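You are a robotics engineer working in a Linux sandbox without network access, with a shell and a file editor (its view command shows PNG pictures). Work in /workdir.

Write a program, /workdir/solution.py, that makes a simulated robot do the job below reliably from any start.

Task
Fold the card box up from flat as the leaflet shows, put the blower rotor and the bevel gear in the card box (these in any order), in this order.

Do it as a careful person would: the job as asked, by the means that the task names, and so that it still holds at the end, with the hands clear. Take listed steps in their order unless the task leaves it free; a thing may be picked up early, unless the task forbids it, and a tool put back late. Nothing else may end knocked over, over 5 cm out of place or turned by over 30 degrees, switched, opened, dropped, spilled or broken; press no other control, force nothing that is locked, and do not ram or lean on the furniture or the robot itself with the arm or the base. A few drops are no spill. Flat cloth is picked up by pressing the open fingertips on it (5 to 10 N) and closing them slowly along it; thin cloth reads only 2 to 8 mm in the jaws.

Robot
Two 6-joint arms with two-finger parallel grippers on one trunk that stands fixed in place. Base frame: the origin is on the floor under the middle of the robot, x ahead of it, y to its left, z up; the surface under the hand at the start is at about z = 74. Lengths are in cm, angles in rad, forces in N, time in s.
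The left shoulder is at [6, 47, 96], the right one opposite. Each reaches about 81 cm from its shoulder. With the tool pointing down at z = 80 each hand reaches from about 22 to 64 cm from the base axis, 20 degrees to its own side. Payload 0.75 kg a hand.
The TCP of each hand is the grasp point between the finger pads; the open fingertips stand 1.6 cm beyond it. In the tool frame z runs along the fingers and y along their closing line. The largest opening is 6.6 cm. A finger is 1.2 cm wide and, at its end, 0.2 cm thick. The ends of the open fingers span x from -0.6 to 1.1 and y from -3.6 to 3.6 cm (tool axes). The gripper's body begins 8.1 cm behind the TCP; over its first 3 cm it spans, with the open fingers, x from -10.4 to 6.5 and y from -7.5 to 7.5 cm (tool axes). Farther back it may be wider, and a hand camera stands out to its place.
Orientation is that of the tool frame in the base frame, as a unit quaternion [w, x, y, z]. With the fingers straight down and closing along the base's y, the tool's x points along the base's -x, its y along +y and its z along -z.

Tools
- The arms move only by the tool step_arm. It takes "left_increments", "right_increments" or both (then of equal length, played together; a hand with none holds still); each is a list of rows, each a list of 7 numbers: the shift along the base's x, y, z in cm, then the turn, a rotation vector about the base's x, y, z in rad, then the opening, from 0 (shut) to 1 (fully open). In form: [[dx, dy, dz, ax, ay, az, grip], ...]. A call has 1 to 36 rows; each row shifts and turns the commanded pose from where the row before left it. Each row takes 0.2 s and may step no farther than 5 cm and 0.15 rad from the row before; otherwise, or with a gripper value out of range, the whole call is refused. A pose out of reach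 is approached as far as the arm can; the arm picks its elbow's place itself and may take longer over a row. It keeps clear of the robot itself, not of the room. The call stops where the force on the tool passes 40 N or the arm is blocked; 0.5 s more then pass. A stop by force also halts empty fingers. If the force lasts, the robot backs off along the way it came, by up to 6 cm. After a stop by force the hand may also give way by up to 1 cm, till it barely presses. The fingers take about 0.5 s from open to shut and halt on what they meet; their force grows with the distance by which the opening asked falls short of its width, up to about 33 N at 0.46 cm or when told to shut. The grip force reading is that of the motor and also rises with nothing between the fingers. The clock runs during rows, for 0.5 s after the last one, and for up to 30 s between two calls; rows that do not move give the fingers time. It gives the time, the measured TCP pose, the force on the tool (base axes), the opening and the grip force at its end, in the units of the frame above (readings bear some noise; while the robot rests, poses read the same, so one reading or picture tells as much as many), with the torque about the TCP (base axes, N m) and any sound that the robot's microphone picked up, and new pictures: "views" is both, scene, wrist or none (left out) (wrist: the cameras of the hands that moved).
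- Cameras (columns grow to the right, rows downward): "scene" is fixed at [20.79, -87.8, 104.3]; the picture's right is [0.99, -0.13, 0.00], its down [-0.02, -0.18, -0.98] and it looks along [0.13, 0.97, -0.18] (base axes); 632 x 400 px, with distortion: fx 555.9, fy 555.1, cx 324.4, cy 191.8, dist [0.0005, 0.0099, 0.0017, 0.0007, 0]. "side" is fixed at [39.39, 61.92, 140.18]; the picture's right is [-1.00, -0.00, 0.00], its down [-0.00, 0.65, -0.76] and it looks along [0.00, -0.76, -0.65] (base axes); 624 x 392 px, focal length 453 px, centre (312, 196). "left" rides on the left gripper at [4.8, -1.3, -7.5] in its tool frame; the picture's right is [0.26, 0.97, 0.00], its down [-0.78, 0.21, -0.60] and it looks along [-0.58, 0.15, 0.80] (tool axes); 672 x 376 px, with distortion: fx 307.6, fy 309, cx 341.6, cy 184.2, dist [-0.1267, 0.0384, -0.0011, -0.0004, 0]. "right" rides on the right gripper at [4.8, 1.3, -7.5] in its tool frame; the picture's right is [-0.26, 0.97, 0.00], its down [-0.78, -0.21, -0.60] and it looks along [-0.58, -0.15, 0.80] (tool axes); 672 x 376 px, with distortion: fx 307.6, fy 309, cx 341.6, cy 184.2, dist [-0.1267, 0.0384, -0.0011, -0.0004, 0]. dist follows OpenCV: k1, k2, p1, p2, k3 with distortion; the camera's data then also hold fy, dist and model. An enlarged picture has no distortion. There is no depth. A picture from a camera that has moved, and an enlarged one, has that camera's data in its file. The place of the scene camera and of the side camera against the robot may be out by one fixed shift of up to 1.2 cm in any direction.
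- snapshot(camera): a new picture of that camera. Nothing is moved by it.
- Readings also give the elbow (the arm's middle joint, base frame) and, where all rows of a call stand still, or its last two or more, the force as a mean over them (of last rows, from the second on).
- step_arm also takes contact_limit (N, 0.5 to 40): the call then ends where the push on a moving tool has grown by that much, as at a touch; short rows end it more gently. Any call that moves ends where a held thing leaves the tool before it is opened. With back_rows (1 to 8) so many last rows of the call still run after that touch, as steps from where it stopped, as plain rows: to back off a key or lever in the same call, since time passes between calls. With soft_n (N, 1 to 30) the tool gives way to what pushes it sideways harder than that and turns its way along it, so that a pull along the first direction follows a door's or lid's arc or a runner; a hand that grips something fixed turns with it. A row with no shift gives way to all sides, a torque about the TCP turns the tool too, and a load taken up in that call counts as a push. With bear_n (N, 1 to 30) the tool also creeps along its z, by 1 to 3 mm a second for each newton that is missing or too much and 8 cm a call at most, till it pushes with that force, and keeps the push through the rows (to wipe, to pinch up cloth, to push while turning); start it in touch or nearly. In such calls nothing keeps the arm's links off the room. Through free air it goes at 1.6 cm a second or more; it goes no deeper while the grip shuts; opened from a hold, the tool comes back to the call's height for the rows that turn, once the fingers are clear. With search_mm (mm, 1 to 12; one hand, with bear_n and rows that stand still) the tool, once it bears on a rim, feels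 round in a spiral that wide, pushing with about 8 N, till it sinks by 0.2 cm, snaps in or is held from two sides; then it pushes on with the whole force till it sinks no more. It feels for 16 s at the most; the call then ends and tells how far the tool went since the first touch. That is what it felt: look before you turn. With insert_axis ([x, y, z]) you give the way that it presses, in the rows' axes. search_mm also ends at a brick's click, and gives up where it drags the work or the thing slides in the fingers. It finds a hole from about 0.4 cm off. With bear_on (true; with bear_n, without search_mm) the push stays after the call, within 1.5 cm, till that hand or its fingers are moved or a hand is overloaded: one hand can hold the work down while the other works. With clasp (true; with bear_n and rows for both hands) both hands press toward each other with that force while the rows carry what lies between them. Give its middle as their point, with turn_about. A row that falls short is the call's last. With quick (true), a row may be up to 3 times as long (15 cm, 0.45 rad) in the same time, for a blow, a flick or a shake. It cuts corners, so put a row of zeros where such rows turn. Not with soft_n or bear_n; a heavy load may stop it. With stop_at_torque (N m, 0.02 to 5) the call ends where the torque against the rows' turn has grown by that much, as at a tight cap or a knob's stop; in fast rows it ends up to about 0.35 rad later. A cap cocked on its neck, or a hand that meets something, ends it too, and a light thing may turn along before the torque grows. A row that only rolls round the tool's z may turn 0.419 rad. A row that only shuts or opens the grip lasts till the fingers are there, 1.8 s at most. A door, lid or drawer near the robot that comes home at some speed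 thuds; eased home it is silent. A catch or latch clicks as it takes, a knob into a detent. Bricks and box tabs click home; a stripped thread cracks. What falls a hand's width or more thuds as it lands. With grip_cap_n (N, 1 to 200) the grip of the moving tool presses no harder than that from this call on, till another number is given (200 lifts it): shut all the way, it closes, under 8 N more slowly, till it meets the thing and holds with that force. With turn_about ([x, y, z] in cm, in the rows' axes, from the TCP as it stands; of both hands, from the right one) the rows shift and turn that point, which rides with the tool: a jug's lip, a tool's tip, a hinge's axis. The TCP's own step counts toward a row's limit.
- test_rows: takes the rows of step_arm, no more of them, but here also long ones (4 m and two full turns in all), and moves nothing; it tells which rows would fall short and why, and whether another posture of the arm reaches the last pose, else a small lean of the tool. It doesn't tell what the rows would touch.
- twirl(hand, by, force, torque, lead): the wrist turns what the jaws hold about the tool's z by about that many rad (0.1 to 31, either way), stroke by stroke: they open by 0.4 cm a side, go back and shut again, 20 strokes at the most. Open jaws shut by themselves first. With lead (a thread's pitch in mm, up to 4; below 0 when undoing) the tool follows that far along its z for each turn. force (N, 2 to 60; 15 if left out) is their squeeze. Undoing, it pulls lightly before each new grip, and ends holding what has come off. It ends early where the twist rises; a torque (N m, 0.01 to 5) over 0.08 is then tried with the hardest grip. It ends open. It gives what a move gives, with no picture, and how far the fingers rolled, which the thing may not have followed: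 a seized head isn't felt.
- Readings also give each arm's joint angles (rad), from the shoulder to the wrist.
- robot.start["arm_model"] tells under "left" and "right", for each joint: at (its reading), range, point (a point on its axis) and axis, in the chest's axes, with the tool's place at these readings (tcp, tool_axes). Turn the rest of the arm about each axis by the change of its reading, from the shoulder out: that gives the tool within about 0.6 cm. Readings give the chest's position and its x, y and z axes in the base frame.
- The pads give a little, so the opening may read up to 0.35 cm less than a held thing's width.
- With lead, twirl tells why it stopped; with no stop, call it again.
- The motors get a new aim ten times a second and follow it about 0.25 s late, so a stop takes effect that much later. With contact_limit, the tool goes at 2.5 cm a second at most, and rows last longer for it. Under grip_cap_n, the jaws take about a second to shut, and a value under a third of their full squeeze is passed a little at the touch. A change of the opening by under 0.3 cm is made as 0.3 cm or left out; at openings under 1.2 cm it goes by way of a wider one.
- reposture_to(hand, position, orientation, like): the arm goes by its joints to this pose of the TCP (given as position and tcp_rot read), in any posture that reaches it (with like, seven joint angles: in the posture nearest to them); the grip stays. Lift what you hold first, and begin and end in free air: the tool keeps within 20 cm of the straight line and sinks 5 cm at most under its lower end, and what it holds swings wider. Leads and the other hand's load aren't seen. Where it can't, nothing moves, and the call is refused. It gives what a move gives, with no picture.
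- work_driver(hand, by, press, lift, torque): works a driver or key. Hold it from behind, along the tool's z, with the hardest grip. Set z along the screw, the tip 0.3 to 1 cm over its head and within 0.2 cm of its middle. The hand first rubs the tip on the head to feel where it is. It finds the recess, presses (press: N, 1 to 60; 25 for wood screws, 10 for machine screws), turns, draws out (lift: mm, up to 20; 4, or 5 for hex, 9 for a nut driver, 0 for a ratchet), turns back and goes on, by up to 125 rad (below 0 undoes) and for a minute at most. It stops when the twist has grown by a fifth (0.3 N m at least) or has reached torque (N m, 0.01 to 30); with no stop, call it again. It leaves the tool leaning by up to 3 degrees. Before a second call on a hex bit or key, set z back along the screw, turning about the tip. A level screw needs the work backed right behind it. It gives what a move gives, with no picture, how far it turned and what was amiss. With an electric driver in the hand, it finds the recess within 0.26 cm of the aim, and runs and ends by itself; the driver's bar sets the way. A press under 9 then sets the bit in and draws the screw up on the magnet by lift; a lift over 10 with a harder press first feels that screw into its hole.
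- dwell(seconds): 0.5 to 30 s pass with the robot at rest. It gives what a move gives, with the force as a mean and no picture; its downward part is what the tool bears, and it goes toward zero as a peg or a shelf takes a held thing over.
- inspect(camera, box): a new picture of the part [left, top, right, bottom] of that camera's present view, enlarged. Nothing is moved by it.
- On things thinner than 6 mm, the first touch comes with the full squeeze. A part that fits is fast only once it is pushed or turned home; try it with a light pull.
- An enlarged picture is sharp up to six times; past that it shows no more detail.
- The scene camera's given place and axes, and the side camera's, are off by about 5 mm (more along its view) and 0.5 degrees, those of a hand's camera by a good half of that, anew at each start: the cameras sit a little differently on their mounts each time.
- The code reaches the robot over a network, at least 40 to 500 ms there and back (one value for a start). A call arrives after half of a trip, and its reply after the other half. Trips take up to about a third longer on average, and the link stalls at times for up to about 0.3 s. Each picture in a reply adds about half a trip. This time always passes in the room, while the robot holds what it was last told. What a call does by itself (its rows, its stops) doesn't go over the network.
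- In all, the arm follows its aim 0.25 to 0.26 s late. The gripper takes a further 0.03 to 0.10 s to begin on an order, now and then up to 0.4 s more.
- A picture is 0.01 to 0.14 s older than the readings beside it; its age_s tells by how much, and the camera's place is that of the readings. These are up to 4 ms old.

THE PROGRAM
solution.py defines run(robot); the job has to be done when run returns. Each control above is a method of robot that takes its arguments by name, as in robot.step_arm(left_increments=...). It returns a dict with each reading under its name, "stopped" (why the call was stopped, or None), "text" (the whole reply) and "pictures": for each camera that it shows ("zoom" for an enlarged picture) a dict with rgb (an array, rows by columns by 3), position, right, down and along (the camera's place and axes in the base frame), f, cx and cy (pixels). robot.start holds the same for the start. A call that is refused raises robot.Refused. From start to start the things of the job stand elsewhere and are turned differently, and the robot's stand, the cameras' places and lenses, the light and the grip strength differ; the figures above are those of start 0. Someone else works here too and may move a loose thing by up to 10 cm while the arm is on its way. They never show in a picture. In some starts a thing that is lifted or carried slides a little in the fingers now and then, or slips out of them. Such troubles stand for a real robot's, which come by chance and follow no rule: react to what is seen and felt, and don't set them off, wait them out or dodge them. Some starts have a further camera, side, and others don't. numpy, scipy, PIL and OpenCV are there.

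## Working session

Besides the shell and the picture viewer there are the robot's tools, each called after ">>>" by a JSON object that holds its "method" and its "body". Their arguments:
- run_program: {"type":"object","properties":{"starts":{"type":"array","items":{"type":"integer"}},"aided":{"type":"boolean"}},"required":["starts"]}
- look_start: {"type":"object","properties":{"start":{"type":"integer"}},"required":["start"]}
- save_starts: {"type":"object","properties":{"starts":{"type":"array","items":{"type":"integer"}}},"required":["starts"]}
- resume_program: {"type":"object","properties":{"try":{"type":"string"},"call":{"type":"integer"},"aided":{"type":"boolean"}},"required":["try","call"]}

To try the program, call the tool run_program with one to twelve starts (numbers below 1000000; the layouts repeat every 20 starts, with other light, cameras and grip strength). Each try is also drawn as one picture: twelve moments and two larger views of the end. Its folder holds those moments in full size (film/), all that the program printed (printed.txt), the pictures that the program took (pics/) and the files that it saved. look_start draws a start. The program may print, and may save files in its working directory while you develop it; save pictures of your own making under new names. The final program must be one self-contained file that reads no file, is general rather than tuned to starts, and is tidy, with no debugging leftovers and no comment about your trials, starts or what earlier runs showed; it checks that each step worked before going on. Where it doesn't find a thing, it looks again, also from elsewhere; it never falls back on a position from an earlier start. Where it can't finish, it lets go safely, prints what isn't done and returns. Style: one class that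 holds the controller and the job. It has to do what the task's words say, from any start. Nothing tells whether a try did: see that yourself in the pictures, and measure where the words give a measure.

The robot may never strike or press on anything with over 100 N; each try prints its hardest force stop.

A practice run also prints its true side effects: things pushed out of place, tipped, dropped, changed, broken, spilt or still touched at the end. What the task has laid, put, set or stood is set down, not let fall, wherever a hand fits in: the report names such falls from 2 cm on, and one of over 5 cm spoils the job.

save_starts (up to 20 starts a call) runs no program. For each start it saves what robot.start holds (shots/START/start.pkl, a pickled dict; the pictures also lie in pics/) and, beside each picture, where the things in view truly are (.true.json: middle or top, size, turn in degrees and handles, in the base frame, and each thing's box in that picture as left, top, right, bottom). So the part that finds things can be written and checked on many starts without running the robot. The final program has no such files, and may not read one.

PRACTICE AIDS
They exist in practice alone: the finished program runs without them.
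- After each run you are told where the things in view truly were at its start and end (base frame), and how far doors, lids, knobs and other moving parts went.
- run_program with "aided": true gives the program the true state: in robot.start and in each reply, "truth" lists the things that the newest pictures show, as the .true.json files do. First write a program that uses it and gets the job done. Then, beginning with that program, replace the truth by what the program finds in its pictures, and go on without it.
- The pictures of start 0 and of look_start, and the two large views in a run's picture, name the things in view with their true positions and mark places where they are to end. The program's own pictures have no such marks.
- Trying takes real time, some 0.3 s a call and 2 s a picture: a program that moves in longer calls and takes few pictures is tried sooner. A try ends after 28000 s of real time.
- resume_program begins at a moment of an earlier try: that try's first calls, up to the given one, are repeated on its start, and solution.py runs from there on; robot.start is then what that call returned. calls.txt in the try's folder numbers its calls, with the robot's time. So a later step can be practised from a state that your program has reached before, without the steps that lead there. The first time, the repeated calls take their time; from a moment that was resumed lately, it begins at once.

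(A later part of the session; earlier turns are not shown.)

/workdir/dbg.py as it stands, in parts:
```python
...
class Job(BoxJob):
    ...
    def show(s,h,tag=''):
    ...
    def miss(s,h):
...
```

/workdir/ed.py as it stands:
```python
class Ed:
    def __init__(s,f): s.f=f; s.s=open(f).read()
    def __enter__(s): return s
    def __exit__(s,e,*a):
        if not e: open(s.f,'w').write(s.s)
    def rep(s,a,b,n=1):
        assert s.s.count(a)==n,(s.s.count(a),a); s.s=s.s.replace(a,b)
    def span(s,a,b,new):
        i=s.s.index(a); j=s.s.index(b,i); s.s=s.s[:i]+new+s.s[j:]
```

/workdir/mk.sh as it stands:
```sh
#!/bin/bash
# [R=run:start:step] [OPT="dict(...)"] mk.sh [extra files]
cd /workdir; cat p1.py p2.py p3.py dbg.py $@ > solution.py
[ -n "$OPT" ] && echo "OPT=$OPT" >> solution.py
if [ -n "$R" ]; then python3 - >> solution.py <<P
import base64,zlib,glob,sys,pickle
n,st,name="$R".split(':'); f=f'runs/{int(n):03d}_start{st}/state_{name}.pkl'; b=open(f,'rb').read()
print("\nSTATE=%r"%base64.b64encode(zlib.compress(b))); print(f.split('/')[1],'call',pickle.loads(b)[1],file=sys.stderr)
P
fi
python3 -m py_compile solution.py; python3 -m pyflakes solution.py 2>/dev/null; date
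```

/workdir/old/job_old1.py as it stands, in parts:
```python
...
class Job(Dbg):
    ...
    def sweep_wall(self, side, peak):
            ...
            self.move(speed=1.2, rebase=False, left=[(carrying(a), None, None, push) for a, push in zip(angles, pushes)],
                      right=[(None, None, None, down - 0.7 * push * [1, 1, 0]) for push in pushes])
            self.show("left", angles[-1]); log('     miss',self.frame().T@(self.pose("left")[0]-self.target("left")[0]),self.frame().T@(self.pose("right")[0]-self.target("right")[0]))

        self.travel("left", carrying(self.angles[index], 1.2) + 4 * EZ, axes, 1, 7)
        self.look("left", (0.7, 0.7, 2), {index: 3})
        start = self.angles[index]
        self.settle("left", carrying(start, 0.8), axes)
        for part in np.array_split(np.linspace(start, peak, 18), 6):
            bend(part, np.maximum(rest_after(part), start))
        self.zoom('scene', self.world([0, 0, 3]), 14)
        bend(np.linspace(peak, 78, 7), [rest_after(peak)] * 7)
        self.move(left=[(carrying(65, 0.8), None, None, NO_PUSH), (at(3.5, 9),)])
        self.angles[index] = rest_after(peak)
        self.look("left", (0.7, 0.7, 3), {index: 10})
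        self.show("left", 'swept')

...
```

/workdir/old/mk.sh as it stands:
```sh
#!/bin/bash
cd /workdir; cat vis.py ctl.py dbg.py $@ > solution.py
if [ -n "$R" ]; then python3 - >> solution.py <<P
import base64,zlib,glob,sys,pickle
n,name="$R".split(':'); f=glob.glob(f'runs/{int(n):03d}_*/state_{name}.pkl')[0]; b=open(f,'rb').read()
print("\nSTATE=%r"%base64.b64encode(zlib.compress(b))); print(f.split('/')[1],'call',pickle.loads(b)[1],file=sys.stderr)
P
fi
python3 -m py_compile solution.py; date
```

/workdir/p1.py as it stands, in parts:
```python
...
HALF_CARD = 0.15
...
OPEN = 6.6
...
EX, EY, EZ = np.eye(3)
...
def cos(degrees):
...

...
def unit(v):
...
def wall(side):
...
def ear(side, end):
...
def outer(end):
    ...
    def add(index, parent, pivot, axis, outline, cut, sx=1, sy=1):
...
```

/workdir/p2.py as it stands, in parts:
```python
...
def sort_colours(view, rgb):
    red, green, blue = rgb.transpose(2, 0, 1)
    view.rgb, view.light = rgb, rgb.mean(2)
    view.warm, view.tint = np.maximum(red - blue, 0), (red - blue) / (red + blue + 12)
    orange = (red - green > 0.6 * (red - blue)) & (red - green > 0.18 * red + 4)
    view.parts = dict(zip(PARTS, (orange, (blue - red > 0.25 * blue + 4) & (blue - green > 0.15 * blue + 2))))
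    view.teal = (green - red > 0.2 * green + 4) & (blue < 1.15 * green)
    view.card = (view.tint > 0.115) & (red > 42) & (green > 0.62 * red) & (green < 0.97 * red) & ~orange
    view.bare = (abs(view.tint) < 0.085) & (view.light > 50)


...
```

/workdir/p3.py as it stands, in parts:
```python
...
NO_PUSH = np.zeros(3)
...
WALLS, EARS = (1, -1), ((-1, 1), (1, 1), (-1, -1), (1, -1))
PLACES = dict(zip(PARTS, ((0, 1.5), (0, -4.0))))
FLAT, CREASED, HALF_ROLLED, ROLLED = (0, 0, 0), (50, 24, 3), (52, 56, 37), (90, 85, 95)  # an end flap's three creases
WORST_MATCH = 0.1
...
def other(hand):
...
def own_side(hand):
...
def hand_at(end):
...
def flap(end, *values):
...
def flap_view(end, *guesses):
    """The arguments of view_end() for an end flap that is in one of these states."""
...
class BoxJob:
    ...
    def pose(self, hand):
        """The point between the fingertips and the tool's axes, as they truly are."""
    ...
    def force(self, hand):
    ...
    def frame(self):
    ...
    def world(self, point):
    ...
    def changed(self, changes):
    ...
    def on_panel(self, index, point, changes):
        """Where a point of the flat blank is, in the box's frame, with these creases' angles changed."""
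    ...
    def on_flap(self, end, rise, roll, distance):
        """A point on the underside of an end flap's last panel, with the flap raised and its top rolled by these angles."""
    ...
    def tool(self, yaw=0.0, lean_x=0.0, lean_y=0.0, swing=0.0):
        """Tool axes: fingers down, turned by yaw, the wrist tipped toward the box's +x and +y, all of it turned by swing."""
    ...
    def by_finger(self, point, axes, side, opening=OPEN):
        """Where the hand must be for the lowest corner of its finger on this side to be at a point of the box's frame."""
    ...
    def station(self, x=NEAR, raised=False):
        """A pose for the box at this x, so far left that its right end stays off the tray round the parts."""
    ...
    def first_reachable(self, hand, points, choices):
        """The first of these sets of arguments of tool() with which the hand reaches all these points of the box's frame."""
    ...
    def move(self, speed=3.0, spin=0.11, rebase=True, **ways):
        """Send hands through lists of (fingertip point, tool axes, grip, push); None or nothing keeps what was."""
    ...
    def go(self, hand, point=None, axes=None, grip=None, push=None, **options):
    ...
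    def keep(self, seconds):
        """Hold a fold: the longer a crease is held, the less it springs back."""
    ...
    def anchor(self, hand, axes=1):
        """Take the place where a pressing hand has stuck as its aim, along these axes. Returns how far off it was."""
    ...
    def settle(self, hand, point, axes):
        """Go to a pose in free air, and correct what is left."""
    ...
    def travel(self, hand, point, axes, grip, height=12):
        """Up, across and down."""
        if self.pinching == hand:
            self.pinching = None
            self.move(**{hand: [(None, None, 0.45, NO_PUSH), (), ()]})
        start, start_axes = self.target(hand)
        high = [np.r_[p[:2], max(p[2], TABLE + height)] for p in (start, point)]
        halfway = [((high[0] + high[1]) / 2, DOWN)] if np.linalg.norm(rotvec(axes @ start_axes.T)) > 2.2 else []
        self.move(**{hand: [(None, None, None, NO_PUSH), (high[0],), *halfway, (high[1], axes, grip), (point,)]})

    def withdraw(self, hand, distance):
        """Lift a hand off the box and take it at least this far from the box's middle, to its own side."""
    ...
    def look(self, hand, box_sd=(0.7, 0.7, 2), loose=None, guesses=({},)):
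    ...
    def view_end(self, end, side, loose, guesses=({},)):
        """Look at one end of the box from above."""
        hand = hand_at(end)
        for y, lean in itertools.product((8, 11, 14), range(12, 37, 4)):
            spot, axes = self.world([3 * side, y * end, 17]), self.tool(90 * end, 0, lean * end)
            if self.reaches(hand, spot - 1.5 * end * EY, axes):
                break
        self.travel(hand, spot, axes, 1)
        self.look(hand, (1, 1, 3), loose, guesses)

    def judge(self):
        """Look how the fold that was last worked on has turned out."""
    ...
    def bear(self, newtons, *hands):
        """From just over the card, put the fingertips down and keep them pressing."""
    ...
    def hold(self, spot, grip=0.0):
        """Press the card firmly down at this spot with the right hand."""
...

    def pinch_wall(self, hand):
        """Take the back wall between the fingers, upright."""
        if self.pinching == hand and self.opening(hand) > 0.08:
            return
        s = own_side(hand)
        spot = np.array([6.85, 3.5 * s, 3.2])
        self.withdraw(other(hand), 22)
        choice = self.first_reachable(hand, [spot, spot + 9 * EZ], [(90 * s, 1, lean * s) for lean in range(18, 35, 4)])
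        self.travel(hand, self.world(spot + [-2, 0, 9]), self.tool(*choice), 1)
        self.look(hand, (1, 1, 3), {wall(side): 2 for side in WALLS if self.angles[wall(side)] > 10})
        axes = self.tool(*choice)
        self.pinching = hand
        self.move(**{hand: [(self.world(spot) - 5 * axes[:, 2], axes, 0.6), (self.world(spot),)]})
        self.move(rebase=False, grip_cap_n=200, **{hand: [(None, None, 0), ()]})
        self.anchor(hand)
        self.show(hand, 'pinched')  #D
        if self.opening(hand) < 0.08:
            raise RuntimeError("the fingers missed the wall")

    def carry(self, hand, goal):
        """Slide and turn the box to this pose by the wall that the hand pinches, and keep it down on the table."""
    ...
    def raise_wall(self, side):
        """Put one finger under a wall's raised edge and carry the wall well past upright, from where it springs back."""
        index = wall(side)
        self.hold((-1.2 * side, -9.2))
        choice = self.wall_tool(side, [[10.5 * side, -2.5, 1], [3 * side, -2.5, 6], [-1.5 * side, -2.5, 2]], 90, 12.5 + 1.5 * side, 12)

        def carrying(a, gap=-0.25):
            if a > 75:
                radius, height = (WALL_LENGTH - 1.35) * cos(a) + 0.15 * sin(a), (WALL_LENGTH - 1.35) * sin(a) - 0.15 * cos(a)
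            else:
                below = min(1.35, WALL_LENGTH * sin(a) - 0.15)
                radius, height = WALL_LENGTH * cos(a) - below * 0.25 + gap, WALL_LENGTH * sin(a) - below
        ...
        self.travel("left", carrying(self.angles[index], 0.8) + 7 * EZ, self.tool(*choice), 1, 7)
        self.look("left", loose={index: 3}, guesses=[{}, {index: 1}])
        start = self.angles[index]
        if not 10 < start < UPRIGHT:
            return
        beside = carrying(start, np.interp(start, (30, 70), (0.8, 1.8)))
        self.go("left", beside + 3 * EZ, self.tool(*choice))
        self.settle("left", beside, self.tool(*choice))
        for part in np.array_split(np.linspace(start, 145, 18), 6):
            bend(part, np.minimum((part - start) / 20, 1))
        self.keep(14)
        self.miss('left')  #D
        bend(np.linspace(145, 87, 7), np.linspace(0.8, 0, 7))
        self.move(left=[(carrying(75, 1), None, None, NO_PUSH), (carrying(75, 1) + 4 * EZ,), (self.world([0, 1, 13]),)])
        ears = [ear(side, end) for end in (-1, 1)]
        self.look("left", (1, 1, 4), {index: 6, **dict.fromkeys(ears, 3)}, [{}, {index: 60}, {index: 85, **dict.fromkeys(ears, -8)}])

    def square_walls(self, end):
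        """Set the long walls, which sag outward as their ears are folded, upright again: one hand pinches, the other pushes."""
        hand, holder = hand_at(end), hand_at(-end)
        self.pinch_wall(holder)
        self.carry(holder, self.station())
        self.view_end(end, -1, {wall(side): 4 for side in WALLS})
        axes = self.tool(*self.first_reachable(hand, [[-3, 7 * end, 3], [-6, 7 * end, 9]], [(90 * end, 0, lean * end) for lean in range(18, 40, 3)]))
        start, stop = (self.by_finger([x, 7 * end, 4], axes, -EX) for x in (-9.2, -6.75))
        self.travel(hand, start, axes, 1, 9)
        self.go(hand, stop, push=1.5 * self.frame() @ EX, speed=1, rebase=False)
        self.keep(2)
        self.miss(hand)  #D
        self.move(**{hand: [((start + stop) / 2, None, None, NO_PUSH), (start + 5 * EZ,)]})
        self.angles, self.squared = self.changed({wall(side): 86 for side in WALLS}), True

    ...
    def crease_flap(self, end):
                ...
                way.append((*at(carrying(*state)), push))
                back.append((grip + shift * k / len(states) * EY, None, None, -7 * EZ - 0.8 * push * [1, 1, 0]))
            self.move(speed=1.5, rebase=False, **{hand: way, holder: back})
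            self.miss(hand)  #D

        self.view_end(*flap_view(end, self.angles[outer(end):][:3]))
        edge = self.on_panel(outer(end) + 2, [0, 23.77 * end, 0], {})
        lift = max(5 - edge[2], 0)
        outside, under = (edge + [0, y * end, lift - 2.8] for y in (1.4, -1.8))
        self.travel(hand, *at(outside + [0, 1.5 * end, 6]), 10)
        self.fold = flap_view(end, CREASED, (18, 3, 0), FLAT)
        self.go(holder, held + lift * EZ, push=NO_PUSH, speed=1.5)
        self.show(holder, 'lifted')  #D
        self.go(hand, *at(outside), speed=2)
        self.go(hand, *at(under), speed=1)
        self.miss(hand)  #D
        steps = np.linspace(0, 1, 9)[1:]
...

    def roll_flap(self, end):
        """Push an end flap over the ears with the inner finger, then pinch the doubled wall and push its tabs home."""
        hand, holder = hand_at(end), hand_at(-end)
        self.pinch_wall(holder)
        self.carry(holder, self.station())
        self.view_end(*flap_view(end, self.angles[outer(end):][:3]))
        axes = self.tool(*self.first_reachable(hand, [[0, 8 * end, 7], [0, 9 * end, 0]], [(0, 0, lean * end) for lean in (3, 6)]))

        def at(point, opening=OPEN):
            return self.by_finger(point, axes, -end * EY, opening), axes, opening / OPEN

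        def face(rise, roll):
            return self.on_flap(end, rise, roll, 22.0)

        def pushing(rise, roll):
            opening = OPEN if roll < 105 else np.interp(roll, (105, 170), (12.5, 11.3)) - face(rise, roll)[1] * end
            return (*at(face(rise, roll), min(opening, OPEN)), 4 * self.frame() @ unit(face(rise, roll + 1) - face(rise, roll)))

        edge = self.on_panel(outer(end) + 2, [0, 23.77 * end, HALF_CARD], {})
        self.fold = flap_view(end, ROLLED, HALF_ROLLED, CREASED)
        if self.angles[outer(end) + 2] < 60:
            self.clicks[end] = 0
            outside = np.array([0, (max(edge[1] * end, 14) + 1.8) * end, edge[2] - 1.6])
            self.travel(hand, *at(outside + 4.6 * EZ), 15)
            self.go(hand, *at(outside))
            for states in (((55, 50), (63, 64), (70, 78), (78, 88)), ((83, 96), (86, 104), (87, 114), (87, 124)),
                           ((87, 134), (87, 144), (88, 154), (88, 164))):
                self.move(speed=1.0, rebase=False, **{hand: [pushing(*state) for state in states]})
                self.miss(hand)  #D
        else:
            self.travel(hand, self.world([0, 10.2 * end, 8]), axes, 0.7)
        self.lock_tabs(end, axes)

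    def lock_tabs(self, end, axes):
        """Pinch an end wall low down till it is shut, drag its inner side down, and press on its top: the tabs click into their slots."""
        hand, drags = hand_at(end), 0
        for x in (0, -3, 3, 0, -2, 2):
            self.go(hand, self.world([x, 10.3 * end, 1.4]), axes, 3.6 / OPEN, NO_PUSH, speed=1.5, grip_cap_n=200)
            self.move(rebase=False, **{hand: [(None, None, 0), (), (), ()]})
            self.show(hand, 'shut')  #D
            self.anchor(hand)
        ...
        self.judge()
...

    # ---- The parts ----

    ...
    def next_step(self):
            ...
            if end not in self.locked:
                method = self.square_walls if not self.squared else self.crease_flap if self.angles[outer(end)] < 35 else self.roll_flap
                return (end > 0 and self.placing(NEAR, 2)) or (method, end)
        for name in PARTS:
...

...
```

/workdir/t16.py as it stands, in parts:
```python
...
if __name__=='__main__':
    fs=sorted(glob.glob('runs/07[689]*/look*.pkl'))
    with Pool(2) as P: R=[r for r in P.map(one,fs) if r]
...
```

View /workdir/v/a.png

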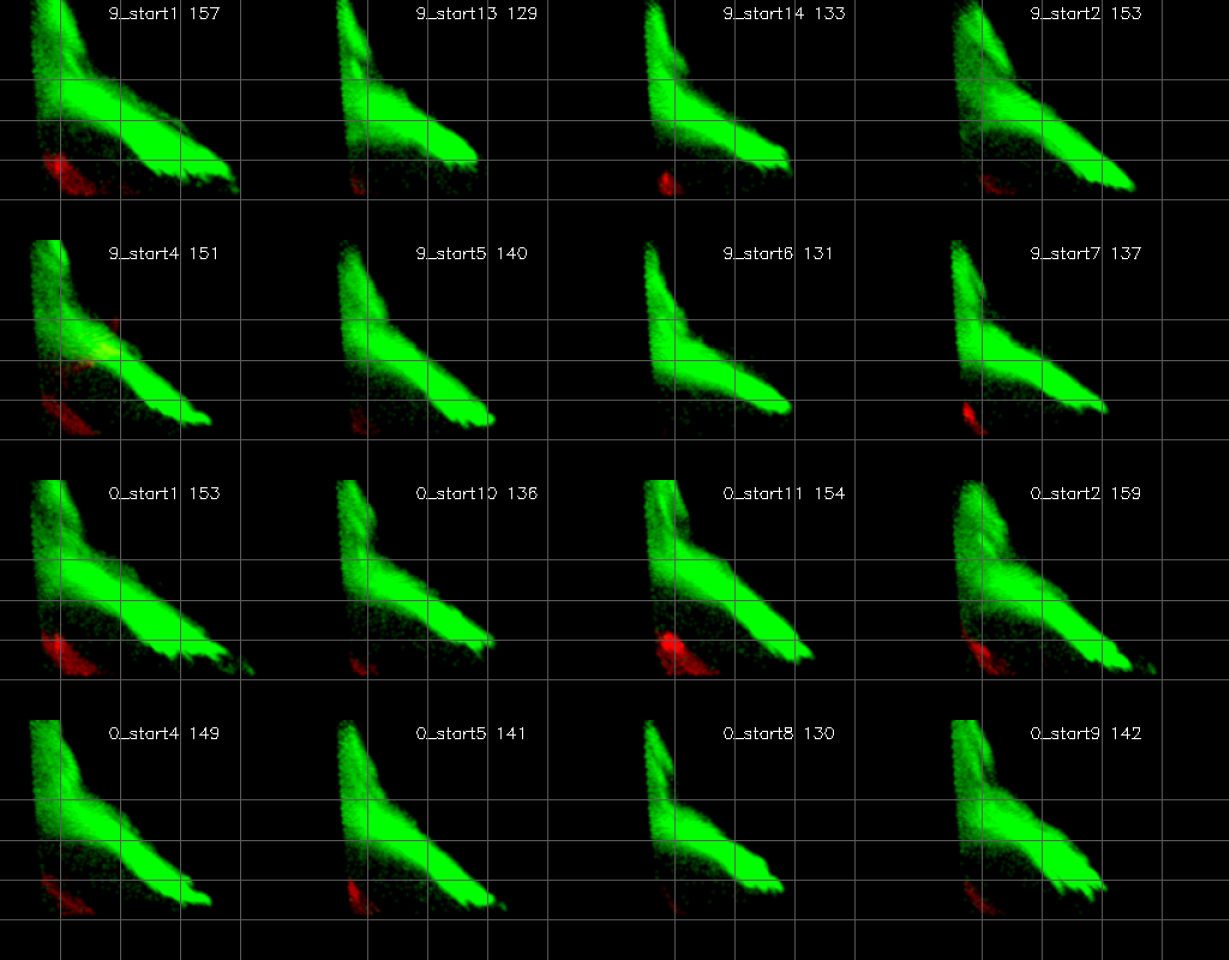

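```bash
cd /workdir; sed -i "s#runs/07\[689\]\*/look#runs/0[78][90]*/look#" t16.py; ls -d runs/0[78][90]* | tr '\n' ' '; sed -i "s#glob.glob('runs/0\[78\]\[90\]\*/look\*.pkl')#glob.glob('runs/079*/look*.pkl')+glob.glob('runs/080*/look*.pkl')#" t16.py; grep glob t16.py; time python3 t16.py base; cp p2.py p2_080.bak; cp p3.py p3_080.bak; python3 - <<'P'
from ed import Ed
with Ed('p2.py') as e:
    e.rep("""    view.warm, view.tint = np.maximum(red - blue, 0), (red - blue) / (red + blue + 12)
""","""    view.warm, tint = np.maximum(red - blue, 0), (red - blue) / (red + blue + 12)
    view.tint = tint - np.maximum(0.225 - view.light / 500, 0)  # a shadow on the table takes on some of the card's colour
""")
    e.rep("view.bare = (abs(view.tint) < 0.085)","view.bare = (abs(tint) < 0.085)")
P
python3 t16.py tint
```

```text
runs/070_start10 runs/079_start1 runs/079_start13 runs/079_start14 runs/079_start2 runs/079_start4 runs/079_start5 runs/079_start6 runs/079_start7 runs/080_start1 runs/080_start10 runs/080_start11 runs/080_start2 runs/080_start4 runs/080_start5 runs/080_start8 runs/080_start9 import pickle,sys,glob,re,numpy as np
    fs=sorted(glob.glob('runs/079*/look*.pkl')+glob.glob('runs/080*/look*.pkl'))
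base flat 114 wrong 0.018 >.06:0 >.1:0 edges 104 box [0.42 0.28 1.11] ang 3.0
base walls 372 wrong 0.019 >.06:12 >.1:0 edges 101 box [0.46 0.47 1.99] ang 7.7
base flaps 30 wrong 0.018 >.06:1 >.1:0 edges 75 box [0.65 0.39 2.28] ang 2.7
base locked 109 wrong 0.044 >.06:10 >.1:10 edges 68 box [0.61 0.83 1.19] ang 10.1
tint flat 114 wrong 0.014 >.06:0 >.1:0 edges 104 box [0.41 0.26 1.12] ang 3.0
tint walls 372 wrong 0.014 >.06:5 >.1:0 edges 101 box [0.46 0.47 1.98] ang 7.9
tint flaps 30 wrong 0.017 >.06:1 >.1:0 edges 74 box [0.66 0.4  2.35] ang 2.7
tint locked 109 wrong 0.020 >.06:0 >.1:0 edges 68 box [0.6  0.83 1.28] ang 8.9
real	1m29.636s
user	2m51.388s
sys	0m1.986s
```

```bash
cd /workdir; for d in runs/080_start* runs/079_start{6,7,13,14}; do for w in 1 -1; do echo -n "${d:5} $w "; awk "/^STEP [0-9]+ raise_wall $w /{n=0} /^STEP/{f=(\$3==\"raise_wall\" && \$4==\"$w\")} f&&/^   m/{n++; if(n==7) l=\$0; if(n==8) r=\$0} END{print l, r}" $d/log.txt | sed -E 's/H\[[^]]*\] \[[^]]*\] \[[^]]*\]//g; s/(rf|lf|rb|lb|Ro|Lo)-?[0-9]+ //g; s/box[^t]*t[0-9]+//g; s/ +/ /g' | awk '{print $1,$2,$3,$4,$5,$6,$7,$8,$9,$10,$11, "->",$(NF-1),$NF}'; done; done
```

```text
080_start1 1 m[-0.6 -0.4 0.0] [4 -3 10] [-1.0 -2.4 4.0] B144 m[0.1 -> 5.8] B86
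080_start1 -1 m[0.1 -0.7 0.4] [-7 2 6] [0.6 -4.1 4.2] F144 B85 -> F89 B85
080_start10 1 m[-0.8 -0.6 0.1] [5 -3 9] [-0.6 -2.9 4.1] B144 m[0.1 -> 5.7] B85
080_start10 -1 m[0.3 -0.8 0.5] [-5 1 6] [0.8 -3.1 4.3] F141 B85 -> F85 B85
080_start11 1 m[-0.8 -0.6 0.1] [4 -2 8] [-1.0 -2.7 4.1] B144 m[-0.0 -> 5.9] B86
080_start11 -1 m[0.1 -0.8 0.4] [-6 2 8] [0.7 -2.9 4.2] F144 B86 -> F88 B86
080_start2 1 m[-0.8 -0.1 -0.0] [3 0 11] [0.5 -3.1 3.9] B141 m[-0.0 -> 5.7] B84
080_start2 -1 m[0.5 -0.7 0.6] [-5 0 8] [1.2 -2.9 4.4] F144 B83 -> F89 B83
080_start4 1 m[-0.6 -0.4 -0.1] [5 -1 8] [-0.9 -2.9 3.9] B146 m[-0.1 -> 5.7] B88
080_start4 -1 m[0.6 -0.8 0.5] [-3 1 4] [-0.5 -3.8 4.3] F135 B87 -> F80 B87
080_start5 1 m[-0.4 -0.3 0.1] [5 -0 10] [-0.3 -3.2 4.1] B146 m[-0.0 -> 5.8] B88
080_start5 -1 m[0.6 -1.0 0.7] [-5 1 6] [1.1 -2.8 4.5] F141 B87 -> F86 B87
080_start8 1 m[-0.8 -0.7 0.4] [4 -3 8] [-1.0 -3.3 4.4] B142 m[0.1 -> 6.3] B85
080_start8 -1 m[0.3 -0.4 0.4] [-7 2 7] [0.4 -2.6 4.2] F142 B84 -> F85 B84
080_start9 1 m[-0.3 0.0 0.2] [5 -1 9] [-0.1 -2.9 4.2] B145 m[0.1 -> 5.9] B86
080_start9 -1 m[0.5 -0.7 0.6] [-4 1 6] [0.5 -2.4 4.4] F138 B86 -> F82 B86
079_start6 1 m[-0.8 -0.3 0.2] [3 0 10] [-0.5 -3.4 4.2] B145 m[-0.1 -> 6.1] B86
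079_start6 -1 m[0.7 -0.8 0.9] [-4 1 8] [0.4 -3.8 4.7] F140 B86 -> F83 B86
079_start7 1 m[-0.5 -0.5 0.0] [4 -1 8] [-0.6 -2.9 4.0] B144 m[-0.0 -> 5.7] B86
079_start7 -1 m[0.1 -0.9 0.3] [-6 1 7] [0.7 -3.0 4.1] F142 B86 -> F85 B86
079_start13 1 m[-0.9 -0.5 0.2] [2 -2 9] [-0.9 -3.4 4.1] B141 m[0.2 -> 6.0] B84
079_start13 -1 m[0.4 -0.9 0.5] [-5 1 7] [0.5 -3.8 4.4] F140 B84 -> F84 B84
079_start14 1 m[-0.5 -0.4 0.1] [4 -2 10] [0.1 -3.5 4.1] B144 m[-0.1 -> 6.0] B86
079_start14 -1 m[0.7 -1.1 0.8] [-4 -1 8] [1.5 -3.2 4.6] F143 B85 -> F90 B85
```

```bash
cd /workdir; python3 - <<'P'
from ed import Ed
with Ed('p3.py') as e:
    e.rep("""FLAT, CREASED, HALF_ROLLED, ROLLED = (0, 0, 0), (50, 24, 3), (52, 56, 37), (90, 85, 95)  # an end flap's three creases""",
          """FLAT, CREASED, HALF_ROLLED, ROLLED = (0, 0, 0), (50, 24, 3), (50, 50, 52), (90, 85, 95)  # an end flap's three creases""")
    e.rep("""        hand = hand_at(end)
        for y, lean in itertools.product((8, 11, 14), range(12, 37, 4)):
""","""        hand = hand_at(end)
        if not self.push[other(hand)].any():
            self.withdraw(other(hand), 14)
        for y, lean in itertools.product((8, 11, 14), range(12, 37, 4)):
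""")
    e.rep("""        index = wall(side)
        self.hold((-1.2 * side, -9.2))""","""        index, peak = wall(side), 149 - 2 * side
        self.hold((-1.2 * side, -9.2))""")
    e.rep("np.linspace(start, 145, 18)","np.linspace(start, peak, 18)")
    e.rep("np.linspace(145, 87, 7)","np.linspace(peak, 89, 7)")
    e.rep("""        self.keep(2)
""","""        self.keep(8)
""")
    e.rep("""for y in (1.4, -1.8))
        self.travel(hand, *at(outside + [0, 1.5 * end, 6]), 10)
""","""for y in (1.7, -1.6))
        self.travel(hand, *at(outside + [0, -3 * end, 7]), 10)
        self.look(hand, (0.7, 1, 1))
        self.go(hand, *at(outside + [0, 0.5 * end, 6]))
""")
    e.span("""    def roll_flap(self""","""    # ---- The parts""",'''    def roll_flap(self, end):
        """Bring an end flap over the ears and down inside them, and lock its tabs."""
        hand, holder = hand_at(end), hand_at(-end)
        self.pinch_wall(holder)
        self.carry(holder, self.station())
        self.view_end(*flap_view(end, self.angles[outer(end):][:3]))
        choice = self.first_reachable(hand, [[0, 8 * end, 7], [0, 9 * end, 0]], [(0, 0, lean * end) for lean in (3, 6)])
        self.travel(hand, self.world([0, 13 * end, 14.5]), self.tool(*choice), 1, 15)
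        self.look(hand, (0.7, 1, 1))
        self.fold = flap_view(end, ROLLED, HALF_ROLLED, CREASED)
        if self.angles[outer(end)] < 75:
            self.clicks[end] = 0
            self.turn_in(end, self.tool(*choice))
        else:
            self.go(hand, self.world([0, 10.2 * end, 8]), None, 0.7)
        self.pinch_tabs(end, self.tool(*choice))
        if self.clicks[end] >= 2:
            self.fold = flap_view(end, ROLLED)
        self.judge()
        if self.angles[outer(end)] < 75:
            self.squared = False
            return
        self.fold = flap_view(end, ROLLED, HALF_ROLLED)
        self.press_top(end)
        if self.clicks[end] or self.tries["roll_flap", end] > 3:
            self.locked.add(end)
            self.angles, self.fold = self.changed({**flap(end, *ROLLED), ear(1, end): 90, ear(-1, end): 90}), None

    def turn_in(self, end, axes):
        """Push a flap's last panel over and down with the inner finger. One that has sprung back is first raised by the outer finger."""
        hand, (rise, *roll) = hand_at(end), self.angles[outer(end):][:3]

        def at(point, opening=OPEN):
            return self.by_finger(point, axes, -end * EY, opening), axes, opening / OPEN

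        def face(rise, roll):
            return self.on_flap(end, rise, roll, 22.0)

        def pushing(rise, roll):
            opening = OPEN if roll < 105 else np.interp(roll, (105, 170), (12.5, 11.3)) - face(rise, roll)[1] * end
            return (*at(face(rise, roll), min(opening, OPEN)), 4 * self.frame() @ unit(face(rise, roll + 1) - face(rise, roll)))

        def backing(y, share=0.0):
            leaning, opening = self.tool(0, 0, (35 - 30 * share) * end), OPEN - 2.5 * share
            return self.by_finger([0, y * end, 3.8], leaning, end * EY, opening), leaning, opening / OPEN

        if sum(roll) < 70:
            edge = self.on_panel(outer(end) + 2, [0, 23.77 * end, HALF_CARD], {})
            outside = np.array([0, (max(edge[1] * end, 14) + 1.8) * end, edge[2] - 1.6])
            self.travel(hand, *at(outside), 14.5)
            parts = [[pushing(*state) for state in states] for states in
                     (((55, 50), (63, 64), (70, 78), (78, 88)), ((83, 96), (86, 104), (87, 114), (87, 124), (87, 134)))]
        else:
            self.travel(hand, *backing(12.8 + 6.3 * cos(rise)), 14.5)
            parts = [[(*backing(11.7), -3 * end * self.frame() @ EY)], [backing(11.7, share) for share in np.linspace(0.2, 1, 5)]]
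        for part in parts + [[pushing(88, roll) for roll in (144, 154, 164)]]:
            self.move(speed=1.0, rebase=False, **{hand: part})
            self.miss(hand)  #D

    def pinch_tabs(self, end, axes):
        """Pinch an end wall low down till it is shut, then drag its inner side down so that the tabs drop into their slots."""
        hand, drags = hand_at(end), 0
        for x in (0, -3, 3, 0, -2, 2):
            self.go(hand, self.world([x, 10.3 * end, 1.4]), axes, 3.6 / OPEN, NO_PUSH, speed=1.5, grip_cap_n=200)
            self.move(rebase=False, **{hand: [(None, None, 0), (), (), ()]})
            self.show(hand, 'shut')  #D
            self.anchor(hand)
            middle = self.pose(hand)[0]
            if self.opening(hand) < 1.25:
                self.move(rebase=False, grip_cap_n=10, **{hand: [(), (None, None, None, -10 * EZ), (middle - 0.4 * EZ,), ()]})
                self.show(hand, 'down')  #D
                self.anchor(hand)
                drags += 1
            self.move(**{hand: [(None, None, None, -2 * EZ), (), (None, None, 3.6 / OPEN), (), (), (middle, None, None, NO_PUSH)]})
            if self.clicks[end] >= 2 or drags == 3:
                break
        self.move(grip_cap_n=200, **{hand: [(None, None, 0.7), (self.world([0, 10.3 * end, 11]),)]})

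    def press_top(self, end):
        """Press on top of an end wall, and harder for as long as its tabs have not clicked."""
        hand, top = hand_at(end), np.array([0, 10.35 * end, 6.7])
        axes = self.tool(*self.first_reachable(hand, [top - EZ, top + 4 * EZ], [(yaw * end, 0, lean * end) for yaw in (90, 75, 60) for lean in (4, 8)]))
        self.go(hand, self.world(top + 2.5 * EZ), axes, 0)
        self.settle(hand, self.world(top + 0.8 * EZ), axes)
        self.bear(16, hand)
        self.show(hand, 'top')  #D
        while self.clicks[end] < 2 and self.force(hand)[2] < 28 and self.push[hand][2] > -30:
            self.go(hand, push=self.push[hand] - 4 * EZ, rebase=False)
            self.anchor(hand, EZ)
            self.show(hand, 'top')  #D
        self.move(**{hand: [(None, None, None, NO_PUSH), (self.world(top + 6 * EZ), None, 1)]})

''')
    e.rep("""                method = self.square_walls if not self.squared else self.crease_flap if self.angles[outer(end)] < 35 else self.roll_flap
""","""                flat = self.angles[outer(end):][:3].sum() < 50
                method = self.square_walls if not self.squared else self.crease_flap if flat else self.roll_flap
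""")
P
R=80:4:16 OPT="dict(until='crease_flap 1',maxrep=4)" ./mk.sh
```

```text
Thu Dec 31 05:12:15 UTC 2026080_start4 call 233
```

>>> {"method": "resume_program", "body": {"try": "080_start4", "call": 233, "aided": true}}

```text
start 4: the program ran to its end; ended at 692 s after 125 calls; force stops 0; side effects: om box back is still touched; picture: runs/081_start4/film.png
truly, at the start (base frame, cm): card box middle [30.8, 16.9, 74.1], turned -103.0 degrees; blower rotor middle [26.4, -15.2, 75.7], turned -105.0 degrees; card box inside top [31.1, 16.8, 74.3], turned -103.0 degrees; bevel gear middle [34.2, -17.4, 75.6], turned -105.0 degrees; box leaflet middle [61.3, 18.8, 87.3], turned -105.0 degrees; card box left back ear middle [43.3, 27.8, 74.1], turned to 0.0 degrees (shut 90.0, open 0.0); card box back wall middle [40.3, 14.6, 74.1], turned to 0.0 degrees (shut 90.0, open 0.0); card box left outer wall middle [34.0, 30.5, 74.1], turned to 0.0 degrees (shut 90.0, open 0.0); card box left wall top middle [34.8, 33.9, 74.1], turned to 0.0 degrees (shut 90.0, open 0.0); card box left inner wall middle [35.5, 37.3, 74.1], turned to 0.0 degrees (shut 90.0, open 0.0); card box left front ear middle [24.4, 32.2, 74.1], turned to 0.0 degrees (shut 90.0, open 0.0); card box right inner wall middle [26.0, -3.5, 74.1], turned to 0.0 degrees (shut 90.0, open 0.0); card box front wall middle [21.2, 19.1, 74.1], turned to 0.0 degrees (shut 90.0, open 0.0); card box right back ear middle [37.1, 1.5, 74.1], turned to 0.0 degrees (shut 90.0, open 0.0); card box right wall top middle [26.8, -0.1, 74.1], turned to 0.0 degrees (shut 90.0, open 0.0); card box right outer wall middle [27.6, 3.3, 74.1], turned to 0.0 degrees (shut 90.0, open 0.0)
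truly, at the end (base frame, cm): card box middle [33.9, 10.2, 74.2], turned -92.0 degrees; blower rotor middle [26.4, -15.2, 75.7], turned -105.0 degrees; card box inside top [34.3, 10.2, 74.3], turned -92.0 degrees; bevel gear middle [34.2, -17.4, 75.6], turned -105.0 degrees; card box back wall middle [40.7, 10.0, 77.3], turned to 88.7 degrees (shut 90.0, open 0.0); card box left back ear middle [38.0, 20.8, 77.2], turned to 86.2 degrees (shut 90.0, open 0.0); card box right front ear middle [29.4, -0.4, 77.6], turned to 85.0 degrees (shut 90.0, open 0.0); card box right inner wall middle [33.5, -2.9, 80.5], turned to 72.5 degrees (shut 90.0, open 0.0); card box front wall middle [26.8, 10.4, 77.3], turned to 80.4 degrees (shut 90.0, open 0.0); card box right wall top middle [33.4, -5.5, 78.6], turned to 35.1 degrees (shut 90.0, open 0.0); card box right outer wall middle [33.5, -3.0, 76.2], turned to 40.6 degrees (shut 90.0, open 0.0); card box right back ear middle [37.3, -0.5, 77.2], turned to 89.1 degrees (shut 90.0, open 0.0); card box left front ear middle [30.1, 20.9, 77.6], turned to 87.8 degrees (shut 90.0, open 0.0); card box left outer wall middle [34.4, 24.2, 74.2], turned to 0.0 degrees (shut 90.0, open 0.0); card box left wall top middle [34.5, 27.7, 74.2], turned to 0.1 degrees (shut 90.0, open 0.0); card box left inner wall middle [34.6, 31.1, 74.2], turned to -0.1 degrees (shut 90.0, open 0.0)
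truly, parts that move: card box left back ear turns from 90 (shut) to 0 (open) degrees: 0 at the start, -27.2 to 146 on the way, 86.2 at the end; card box back wall turns from 90 (shut) to 0 (open) degrees: 0 at the start, 0 to 146.2 on the way, 88.7 at the end; card box left outer wall turns from 90 (shut) to 0 (open) degrees: 0 at the start, 0 to 0.5 on the way, 0 at the end; card box left wall top turns from 90 (shut) to 0 (open) degrees: 0 at the start, 0 to 0.2 on the way, 0.1 at the end; card box left inner wall turns from 90 (shut) to 0 (open) degrees: 0 at the start, -0.1 to 0 on the way, -0.1 at the end; card box left front ear turns from 90 (shut) to 0 (open) degrees: 0 at the start, -1.2 to 148.6 on the way, 87.8 at the end; card box right inner wall turns from 90 (shut) to 0 (open) degrees: 0 at the start, 0 to 122.2 on the way, 72.5 at the end; card box front wall turns from 90 (shut) to 0 (open) degrees: 0 at the start, 0 to 134.8 on the way, 80.4 at the end
```

```bash
cd /workdir; d=$(ls -d runs/* | tail -1); echo $d; sed -E 's/lf[0-9]+ //; s/ lb[0-9]+//' $d/log.txt | cut -c1-200 | head -70
```

```text
runs/081_start4
STEP 16 roll_flap -1 call 233 t430 | F80 B88 rf94 rb89 Ro50 Rt28 Ri2 box[31.8  9.6 -1. ] t0
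 carried t434 l [7.8 2.7 3.3] F [-4.  2.  5.] op 0.2/33 | F80 B88 rf94 rb89 Ro50 Rt28 Ri2 Lo0 box[33.6 10.  -2. ] t0
 look39 r 13+162/73 box [-1.2 -0.1  1.7] dz -0.31 w [-1.6  2.6 -2.1] F86 B86 rf91 rb86 Ro47 Rt27 Ri6
 axes right (0, 0, -3)
 look40 r 14+159/41 box [-1.  -0.   2.7] dz -0.09 w [ 0.5  1.1 -2.3] F86 B86 rf91 rb86 Ro47 Rt27 Ri6
   m[-0.3 0.1 -0.0] [-5 -9 2] [-0.8 -10.9 7.9] H[-0.1 0.1 -0.1] [-1 -1 7] [6.6 2.9 3.3] F80 B88 rf94 rb90 Ro90 Rt56 Ri10 Lo0 box[33.6 10.  -2. ] t0
   m[-0.1 -0.3 0.2] [0 2 7] [-0.7 -9.9 4.2] H[-0.1 0.1 -0.1] [-2 -1 8] [6.6 2.9 3.3] F82 B88 rf94 rb90 Ro90 Rt65 Ri68 Lo0 box[33.6 10.  -2. ] t0
   m[-0.2 -0.3 0.2] [3 9 4] [-0.7 -10.4 2.7] H[-0.1 0.0 -0.1] [-1 -0 7] [6.6 2.9 3.3] F82 B88 rf89 rb90 Ro89 Rt65 Ri99 Lo0 box[33.6  9.9 -2. ] t0
 shut t452 r [  0.1 -10.5   1.6] F [ 0. -2.  8.] op 0.8/34 | F83 B88 rf90 rb90 Ro90 Rt65 Ri115 Lo0 box[33.7 10.  -2. ] t0
 down t455 r [  0.  -10.5   1. ] F [ 1.  1. 13.] op 0.9/10 | F83 B88 rf90 rb90 Ro90 Rt65 Ri114 Lo0 box[33.7 10.  -2. ] t0
 shut t460 r [ -3. -10.   2.] F [5. 6. 0.] op 0.8/34 | F83 B89 rf90 rb90 Ro90 Rt62 Ri118 box[33.8 10.3 -3. ] t0
 down t462 r [ -3.  -10.2   1.9] F [ 4.  3. 14.] op 0.9/12 | F83 B89 rf90 rb90 Ro90 Rt62 Ri118 box[33.7 10.1 -3. ] t0
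 shut t468 r [  2.9 -10.4   1.5] F [-7. -8.  2.] op 0.8/33 | F83 B89 rf90 rb90 Ro90 Rt60 Ri120 box[34.  10.2 -2. ] t0
 down t470 r [  3.  -10.4   1.4] F [-3.  1. 15.] op 0.9/12 | F83 B89 rf90 rb90 Ro90 Rt61 Ri119 box[34.  10.2 -1. ] t0
 look41 r 27+195/78 41+220/64 368+172/43 box [-0.8  0.4  1.4] dz -0.27 w [ 0.2  1.4 -2.2] F86 B86 rf91 rb86 Ro51 Rt53 Ri56
STEP 17 square_walls -1 call 258 t479 | F80 B89 rf87 rb89 Ro52 Rt35 Ri71 box[33.9 10.2 -2. ] t0
 carried t481 l [7.5 2.4 3.3] F [-1.  1.  7.] op 0.2/33 | F80 B89 rf87 rb89 Ro52 Rt35 Ri71 box[33.9 10.2 -2. ] t0
 look42 r 21+204/87 box [-0.6  0.3  1.6] dz -0.13 w [-0.   1.4 -2.2] F80 B88 rf91 rb86 Ro51 Rt53 Ri56
 axes right (-90, 0, -18)
   m[0.5 0.1 0.1] [-1 1 1] [-3.4 -6.7 4.3] H[0.2 0.3 -0.1] [0 1 7] [6.6 2.9 3.3] F90 B89 rf87 rb89 Ro44 Rt35 Ri71 box[33.9 10.2 -2. ] t0
STEP 18 roll_flap -1 call 265 t497 | F80 B89 rf87 rb89 Ro40 Rt35 Ri71 box[33.9 10.2 -2. ] t0
 carried t498 l [7.3 2.4 3.3] F [-1.  0.  7.] op 0.2/33 | F80 B89 rf87 rb89 Ro40 Rt35 Ri71 box[33.9 10.2 -2. ] t0
 look43 r 19+174/92 box [-0.9 -0.1  2.2] dz -0.27 w [-0.9  2.1 -2.3] F86 B86 rf87 rb86 Ro43 Rt54 Ri60
 axes right (0, 0, -3)
 look44 r 14+119/49 box [-0.8 -0.3  1.7] dz -0.06 w [ 0.1  2.2 -2.1] F86 B86 rf87 rb86 Ro43 Rt54 Ri60
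   m[-0.0 0.7 0.6] [-3 -7 2] [-0.5 -8.7 6.2] H[0.2 0.3 -0.1] [-1 1 6] [6.6 2.9 3.3] F80 B89 rf89 rb89 Ro88 Rt35 Ri71 box[33.9 10.2 -2. ] t0
   m[-0.2 1.2 0.5] [-4 -8 1] [-0.8 -9.0 4.5] H[0.3 0.4 -0.1] [0 1 8] [6.6 2.8 3.2] F80 B88 rf92 rb90 Ro90 Rt42 Ri83 box[34.  10.4 -2. ] t0
   m[-0.2 0.1 0.6] [-1 5 6] [-0.8 -10.1 3.2] H[0.1 0.2 -0.1] [0 -0 4] [6.6 2.9 3.3] F81 B89 rf89 rb90 Ro89 Rt47 Ri111 box[33.9 10.  -1. ] t0
 shut t517 r [  0.  -10.4   1.6] F [-0.  1.  9.] op 0.8/33 | F82 B89 rf90 rb90 Ro90 Rt58 Ri122 box[33.9 10.  -1. ] t0
 down t520 r [  0.  -10.4   0.9] F [ 0.  3. 13.] op 0.9/9 | F83 B89 rf90 rb90 Ro90 Rt61 Ri119 box[33.9 10.  -1. ] t0
 shut t525 r [ -2.8 -10.1   2. ] F [ 4.  7. -0.] op 0.8/34 | F83 B89 rf90 rb90 Ro90 Rt59 Ri121 box[33.9 10.2 -2. ] t0
 down t527 r [ -2.8 -10.2   2. ] F [ 1.  2. 15.] op 0.9/12 | F83 B89 rf90 rb90 Ro90 Rt60 Ri119 box[33.8 10.1 -2. ] t0
 shut t533 r [  2.8 -10.2   1.4] F [-3. -2.  4.] op 0.8/33 | F83 B89 rf90 rb90 Ro90 Rt59 Ri121 box[34.  10.2 -2. ] t0
 down t534 r [  2.8 -10.2   1.4] F [-3. -0. 15.] op 0.9/11 | F83 B89 rf90 rb90 Ro90 Rt61 Ri119 box[34.  10.2 -2. ] t0
 look45 r 25+182/76 40+216/67 342+171/30 box [-1.   0.2  1.5] dz -0.29 w [-0.2  2.  -2.1] F86 B86 rf87 rb86 Ro51 Rt53 Ri56
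STEP 19 square_walls -1 call 289 t543 | F80 B89 rf87 rb89 Ro52 Rt35 Ri72 box[34.  10.2 -2. ] t0
 carried t545 l [7.6 2.5 3.3] F [2. 1. 7.] op 0.2/33 | F80 B89 rf87 rb89 Ro52 Rt35 Ri72 box[34.  10.2 -2. ] t0
 look46 r 22+207/83 box [-0.7  0.2  1.3] dz -0.20 w [-0.5  1.9 -2.1] F80 B89 rf87 rb86 Ro51 Rt53 Ri56
 axes right (-90, 0, -18)
   m[0.3 0.1 0.1] [-3 -3 2] [-3.6 -6.8 4.2] H[0.2 0.3 -0.1] [1 0 7] [6.5 2.9 3.3] F88 B89 rf84 rb89 Ro43 Rt35 Ri72 box[34.  10.2 -2. ] t0
STEP 20 roll_flap -1 call 296 t562 | F80 B89 rf84 rb89 Ro41 Rt35 Ri72 box[34.  10.2 -2. ] t0
 carried t562 l [7.3 2.5 3.3] F [ 1. -0.  7.] op 0.2/33 | F80 B89 rf84 rb89 Ro41 Rt35 Ri72 box[34.  10.2 -2. ] t0
 look47 r 19+169/93 box [-1.1 -0.2  2. ] dz -0.27 w [-1.1  2.4 -2.2] F86 B86 rf86 rb86 Ro43 Rt55 Ri60
 axes right (0, 0, -3)
 look48 r 16+118/48 box [-0.9 -0.3  1.6] dz -0.04 w [ 0.   2.4 -2. ] F86 B86 rf86 rb86 Ro43 Rt55 Ri60
   m[-0.1 0.5 0.4] [-3 -6 2] [-0.8 -8.9 6.1] H[0.2 0.3 -0.1] [-0 -1 7] [6.5 2.9 3.3] F80 B89 rf88 rb89 Ro85 Rt35 Ri72 box[34.  10.2 -2. ] t0
   m[-0.4 1.1 0.5] [-3 -7 2] [-0.9 -9.3 4.4] H[0.3 0.5 -0.1] [1 0 8] [6.6 2.9 3.2] F80 B88 rf89 rb89 Ro86 Rt41 Ri85 box[34.  10.5 -3. ] t0
   m[-0.4 -0.0 0.7] [-2 2 5] [-1.0 -10.1 3.3] H[0.0 0.0 -0.1] [-1 -1 5] [6.6 2.9 3.2] F81 B89 rf89 rb90 Ro89 Rt46 Ri111 box[33.8  9.8 -1. ] t0
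 shut t582 r [ -0.1 -10.4   1.4] F [1. 2. 8.] op 0.8/34 | F82 B89 rf90 rb90 Ro90 Rt58 Ri122 box[33.9  9.9 -1. ] t0
 down t585 r [ -0.1 -10.5   0.8] F [ 1.  2. 13.] op 0.9/9 | F83 B89 rf90 rb90 Ro90 Rt61 Ri119 box[33.9  9.9 -1. ] t0
 shut t590 r [ -3.  -10.1   2. ] F [ 4.  7. -0.] op 0.8/33 | F83 B89 rf90 rb90 Ro90 Rt58 Ri121 box[33.9 10.1 -2. ] t0
 down t592 r [ -3.  -10.2   1.9] F [ 2.  4. 15.] op 0.9/12 | F83 B89 rf90 rb90 Ro90 Rt60 Ri119 box[33.8 10.  -2. ] t0
 shut t598 r [  2.9 -10.2   1.7] F [-6. -6.  4.] op 0.8/33 | F83 B89 rf90 rb90 Ro90 Rt59 Ri121 box[34.  10.2 -2. ] t0
 down t600 r [  3.  -10.2   1.3] F [-2. -0. 13.] op 0.9/9 | F83 B89 rf90 rb90 Ro90 Rt61 Ri119 box[34.  10.2 -2. ] t0
 look49 r 24+185/76 40+219/65 349+170/33 box [-1.1  0.1  1.5] dz -0.24 w [-0.2  2.2 -2.1] F86 B86 rf86 rb86 Ro52 Rt53 Ri55
STEP 21 square_walls -1 call 320 t609 | F80 B89 rf87 rb89 Ro52 Rt35 Ri72 box[34.  10.2 -2. ] t0
 carried t611 l [7.7 2.6 3.2] F [-0.  1.  6.] op 0.2/33 | F80 B89 rf87 rb89 Ro52 Rt35 Ri72 box[34.  10.2 -2. ] t0
 look50 r 24+212/81 box [-0.8  0.2  1.6] dz -0.18 w [-0.2  2.2 -2. ] F80 B89 rf86 rb86 Ro52 Rt53 Ri55
 axes right (-90, 0, -18)
   m[0.3 0.1 0.1] [-4 -3 2] [-3.7 -6.8 4.3] H[0.2 0.3 -0.1] [1 0 6] [6.5 2.9 3.2] F87 B89 rf84 rb89 Ro43 Rt35 Ri73 box[34.  10.2 -2. ] t0
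STEP 22 roll_flap -1 call 327 t627 | F80 B89 rf84 rb89 Ro41 Rt35 Ri72 box[34.  10.2 -2. ] t0
 carried t628 l [7.4 2.5 3.2] F [ 0. -0.  6.] op 0.2/33 | F80 B89 rf84 rb89 Ro41 Rt35 Ri72 box[34.  10.2 -2. ] t0
 look51 r 17+165/93 box [-1.2 -0.2  2.2] dz -0.25 w [-1.   2.7 -2.1] F86 B86 rf84 rb86 Ro43 Rt54 Ri59
 axes right (0, 0, -3)
 look52 r 15+121/52 box [-1.  -0.3  1.8] dz -0.00 w [ 0.1  2.7 -1.9] F86 B86 rf84 rb86 Ro43 Rt54 Ri59
   m[-0.1 0.4 0.5] [-3 -6 2] [-0.8 -9.0 6.2] H[0.2 0.3 -0.1] [1 -1 7] [6.5 2.9 3.2] F80 B89 rf88 rb89 Ro84 Rt35 Ri72 box[34.  10.2 -2. ] t0
   m[-0.3 1.2 0.6] [-2 -7 2] [-0.9 -9.0 4.6] H[0.3 0.4 -0.1] [1 0 6] [6.5 3.0 3.2] F80 B88 rf92 rb90 Ro89 Rt41 Ri82 box[34.  10.3 -3. ] t0
   m[-0.3 0.3 0.7] [1 6 5] [-1.1 -9.9 3.3] H[0.1 0.1 -0.1] [0 -1 7] [6.5 2.9 3.2] F80 B89 rf89 rb90 Ro89 Rt44 Ri110 box[33.9  9.9 -1. ] t0
 shut t648 r [ -0.1 -10.4   1.7] F [-0. -1.  7.] op 0.8/33 | F82 B89 rf90 rb90 Ro90 Rt57 Ri122 box[34. 10. -1.] t0
 down t650 r [ -0.1 -10.4   1. ] F [ 0.  2. 12.] op 0.9/9 | F83 B89 rf90 rb90 Ro90 Rt61 Ri119 box[34. 10. -1.] t0
```

```bash
cd /workdir; python3 - <<'P'
from ed import Ed
with Ed('p3.py') as e:
    e.rep("""        self.keep(8)
""","""        self.keep(1)
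""")
    e.rep("""        if self.pinching == hand:
            self.pinching = None""","""        if self.pinching and self.pinching[0] == hand:
            self.pinching = None""")
    e.span("    def pinch_wall(","        self.look(hand, (1, 1, 3), {wall(side): 2",'''    def pinch_wall(self, hand, side=1):
        """Take a long wall between the fingers, upright."""
        if self.pinching == (hand, side) and self.opening(hand) > 0.08:
            return
        s = own_side(hand)
        spot = np.array([6.85 * side, 3.5 * s, 3.2])
        self.withdraw(other(hand), 22)
        choice = self.first_reachable(hand, [spot, spot + 9 * EZ], [(90 * s, side, lean * s) for lean in range(18, 35, 4)])
        self.travel(hand, self.world(spot + [-2 * side, 0, 9]), self.tool(*choice), 1)
''')
    e.rep("self.look(hand, (1, 1, 3), {wall(side): 2 for side in WALLS if self.angles[wall(side)] > 10})","self.look(hand, (1, 1, 3), {index: 2 for index in map(wall, WALLS) if self.angles[index] > 10})")
    e.rep("        self.pinching = hand\n","        self.pinching = hand, side\n")
    e.rep("""        self.pinch_wall(holder)
        self.carry(holder, self.station())
        self.view_end(*flap_view(end, self.angles[outer(end):][:3]))
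        choice""","""        self.pinch_wall(holder, WALLS[self.tries["roll_flap", end] % 2 == 0])  # the ear of a sagging wall keeps the tabs out
        self.carry(holder, self.station())
        self.view_end(*flap_view(end, self.angles[outer(end):][:3]))
        choice""")
    e.rep("""            self.squared = False
            return
""","""            return
""")
    e.rep("(50, 50, 52)","(51, 50, 55)")
P
R=80:4:16 OPT="dict(until='pick',maxrep=4,pinching=('left',1))" ./mk.sh
```

```text
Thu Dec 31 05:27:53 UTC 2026080_start4 call 233
```

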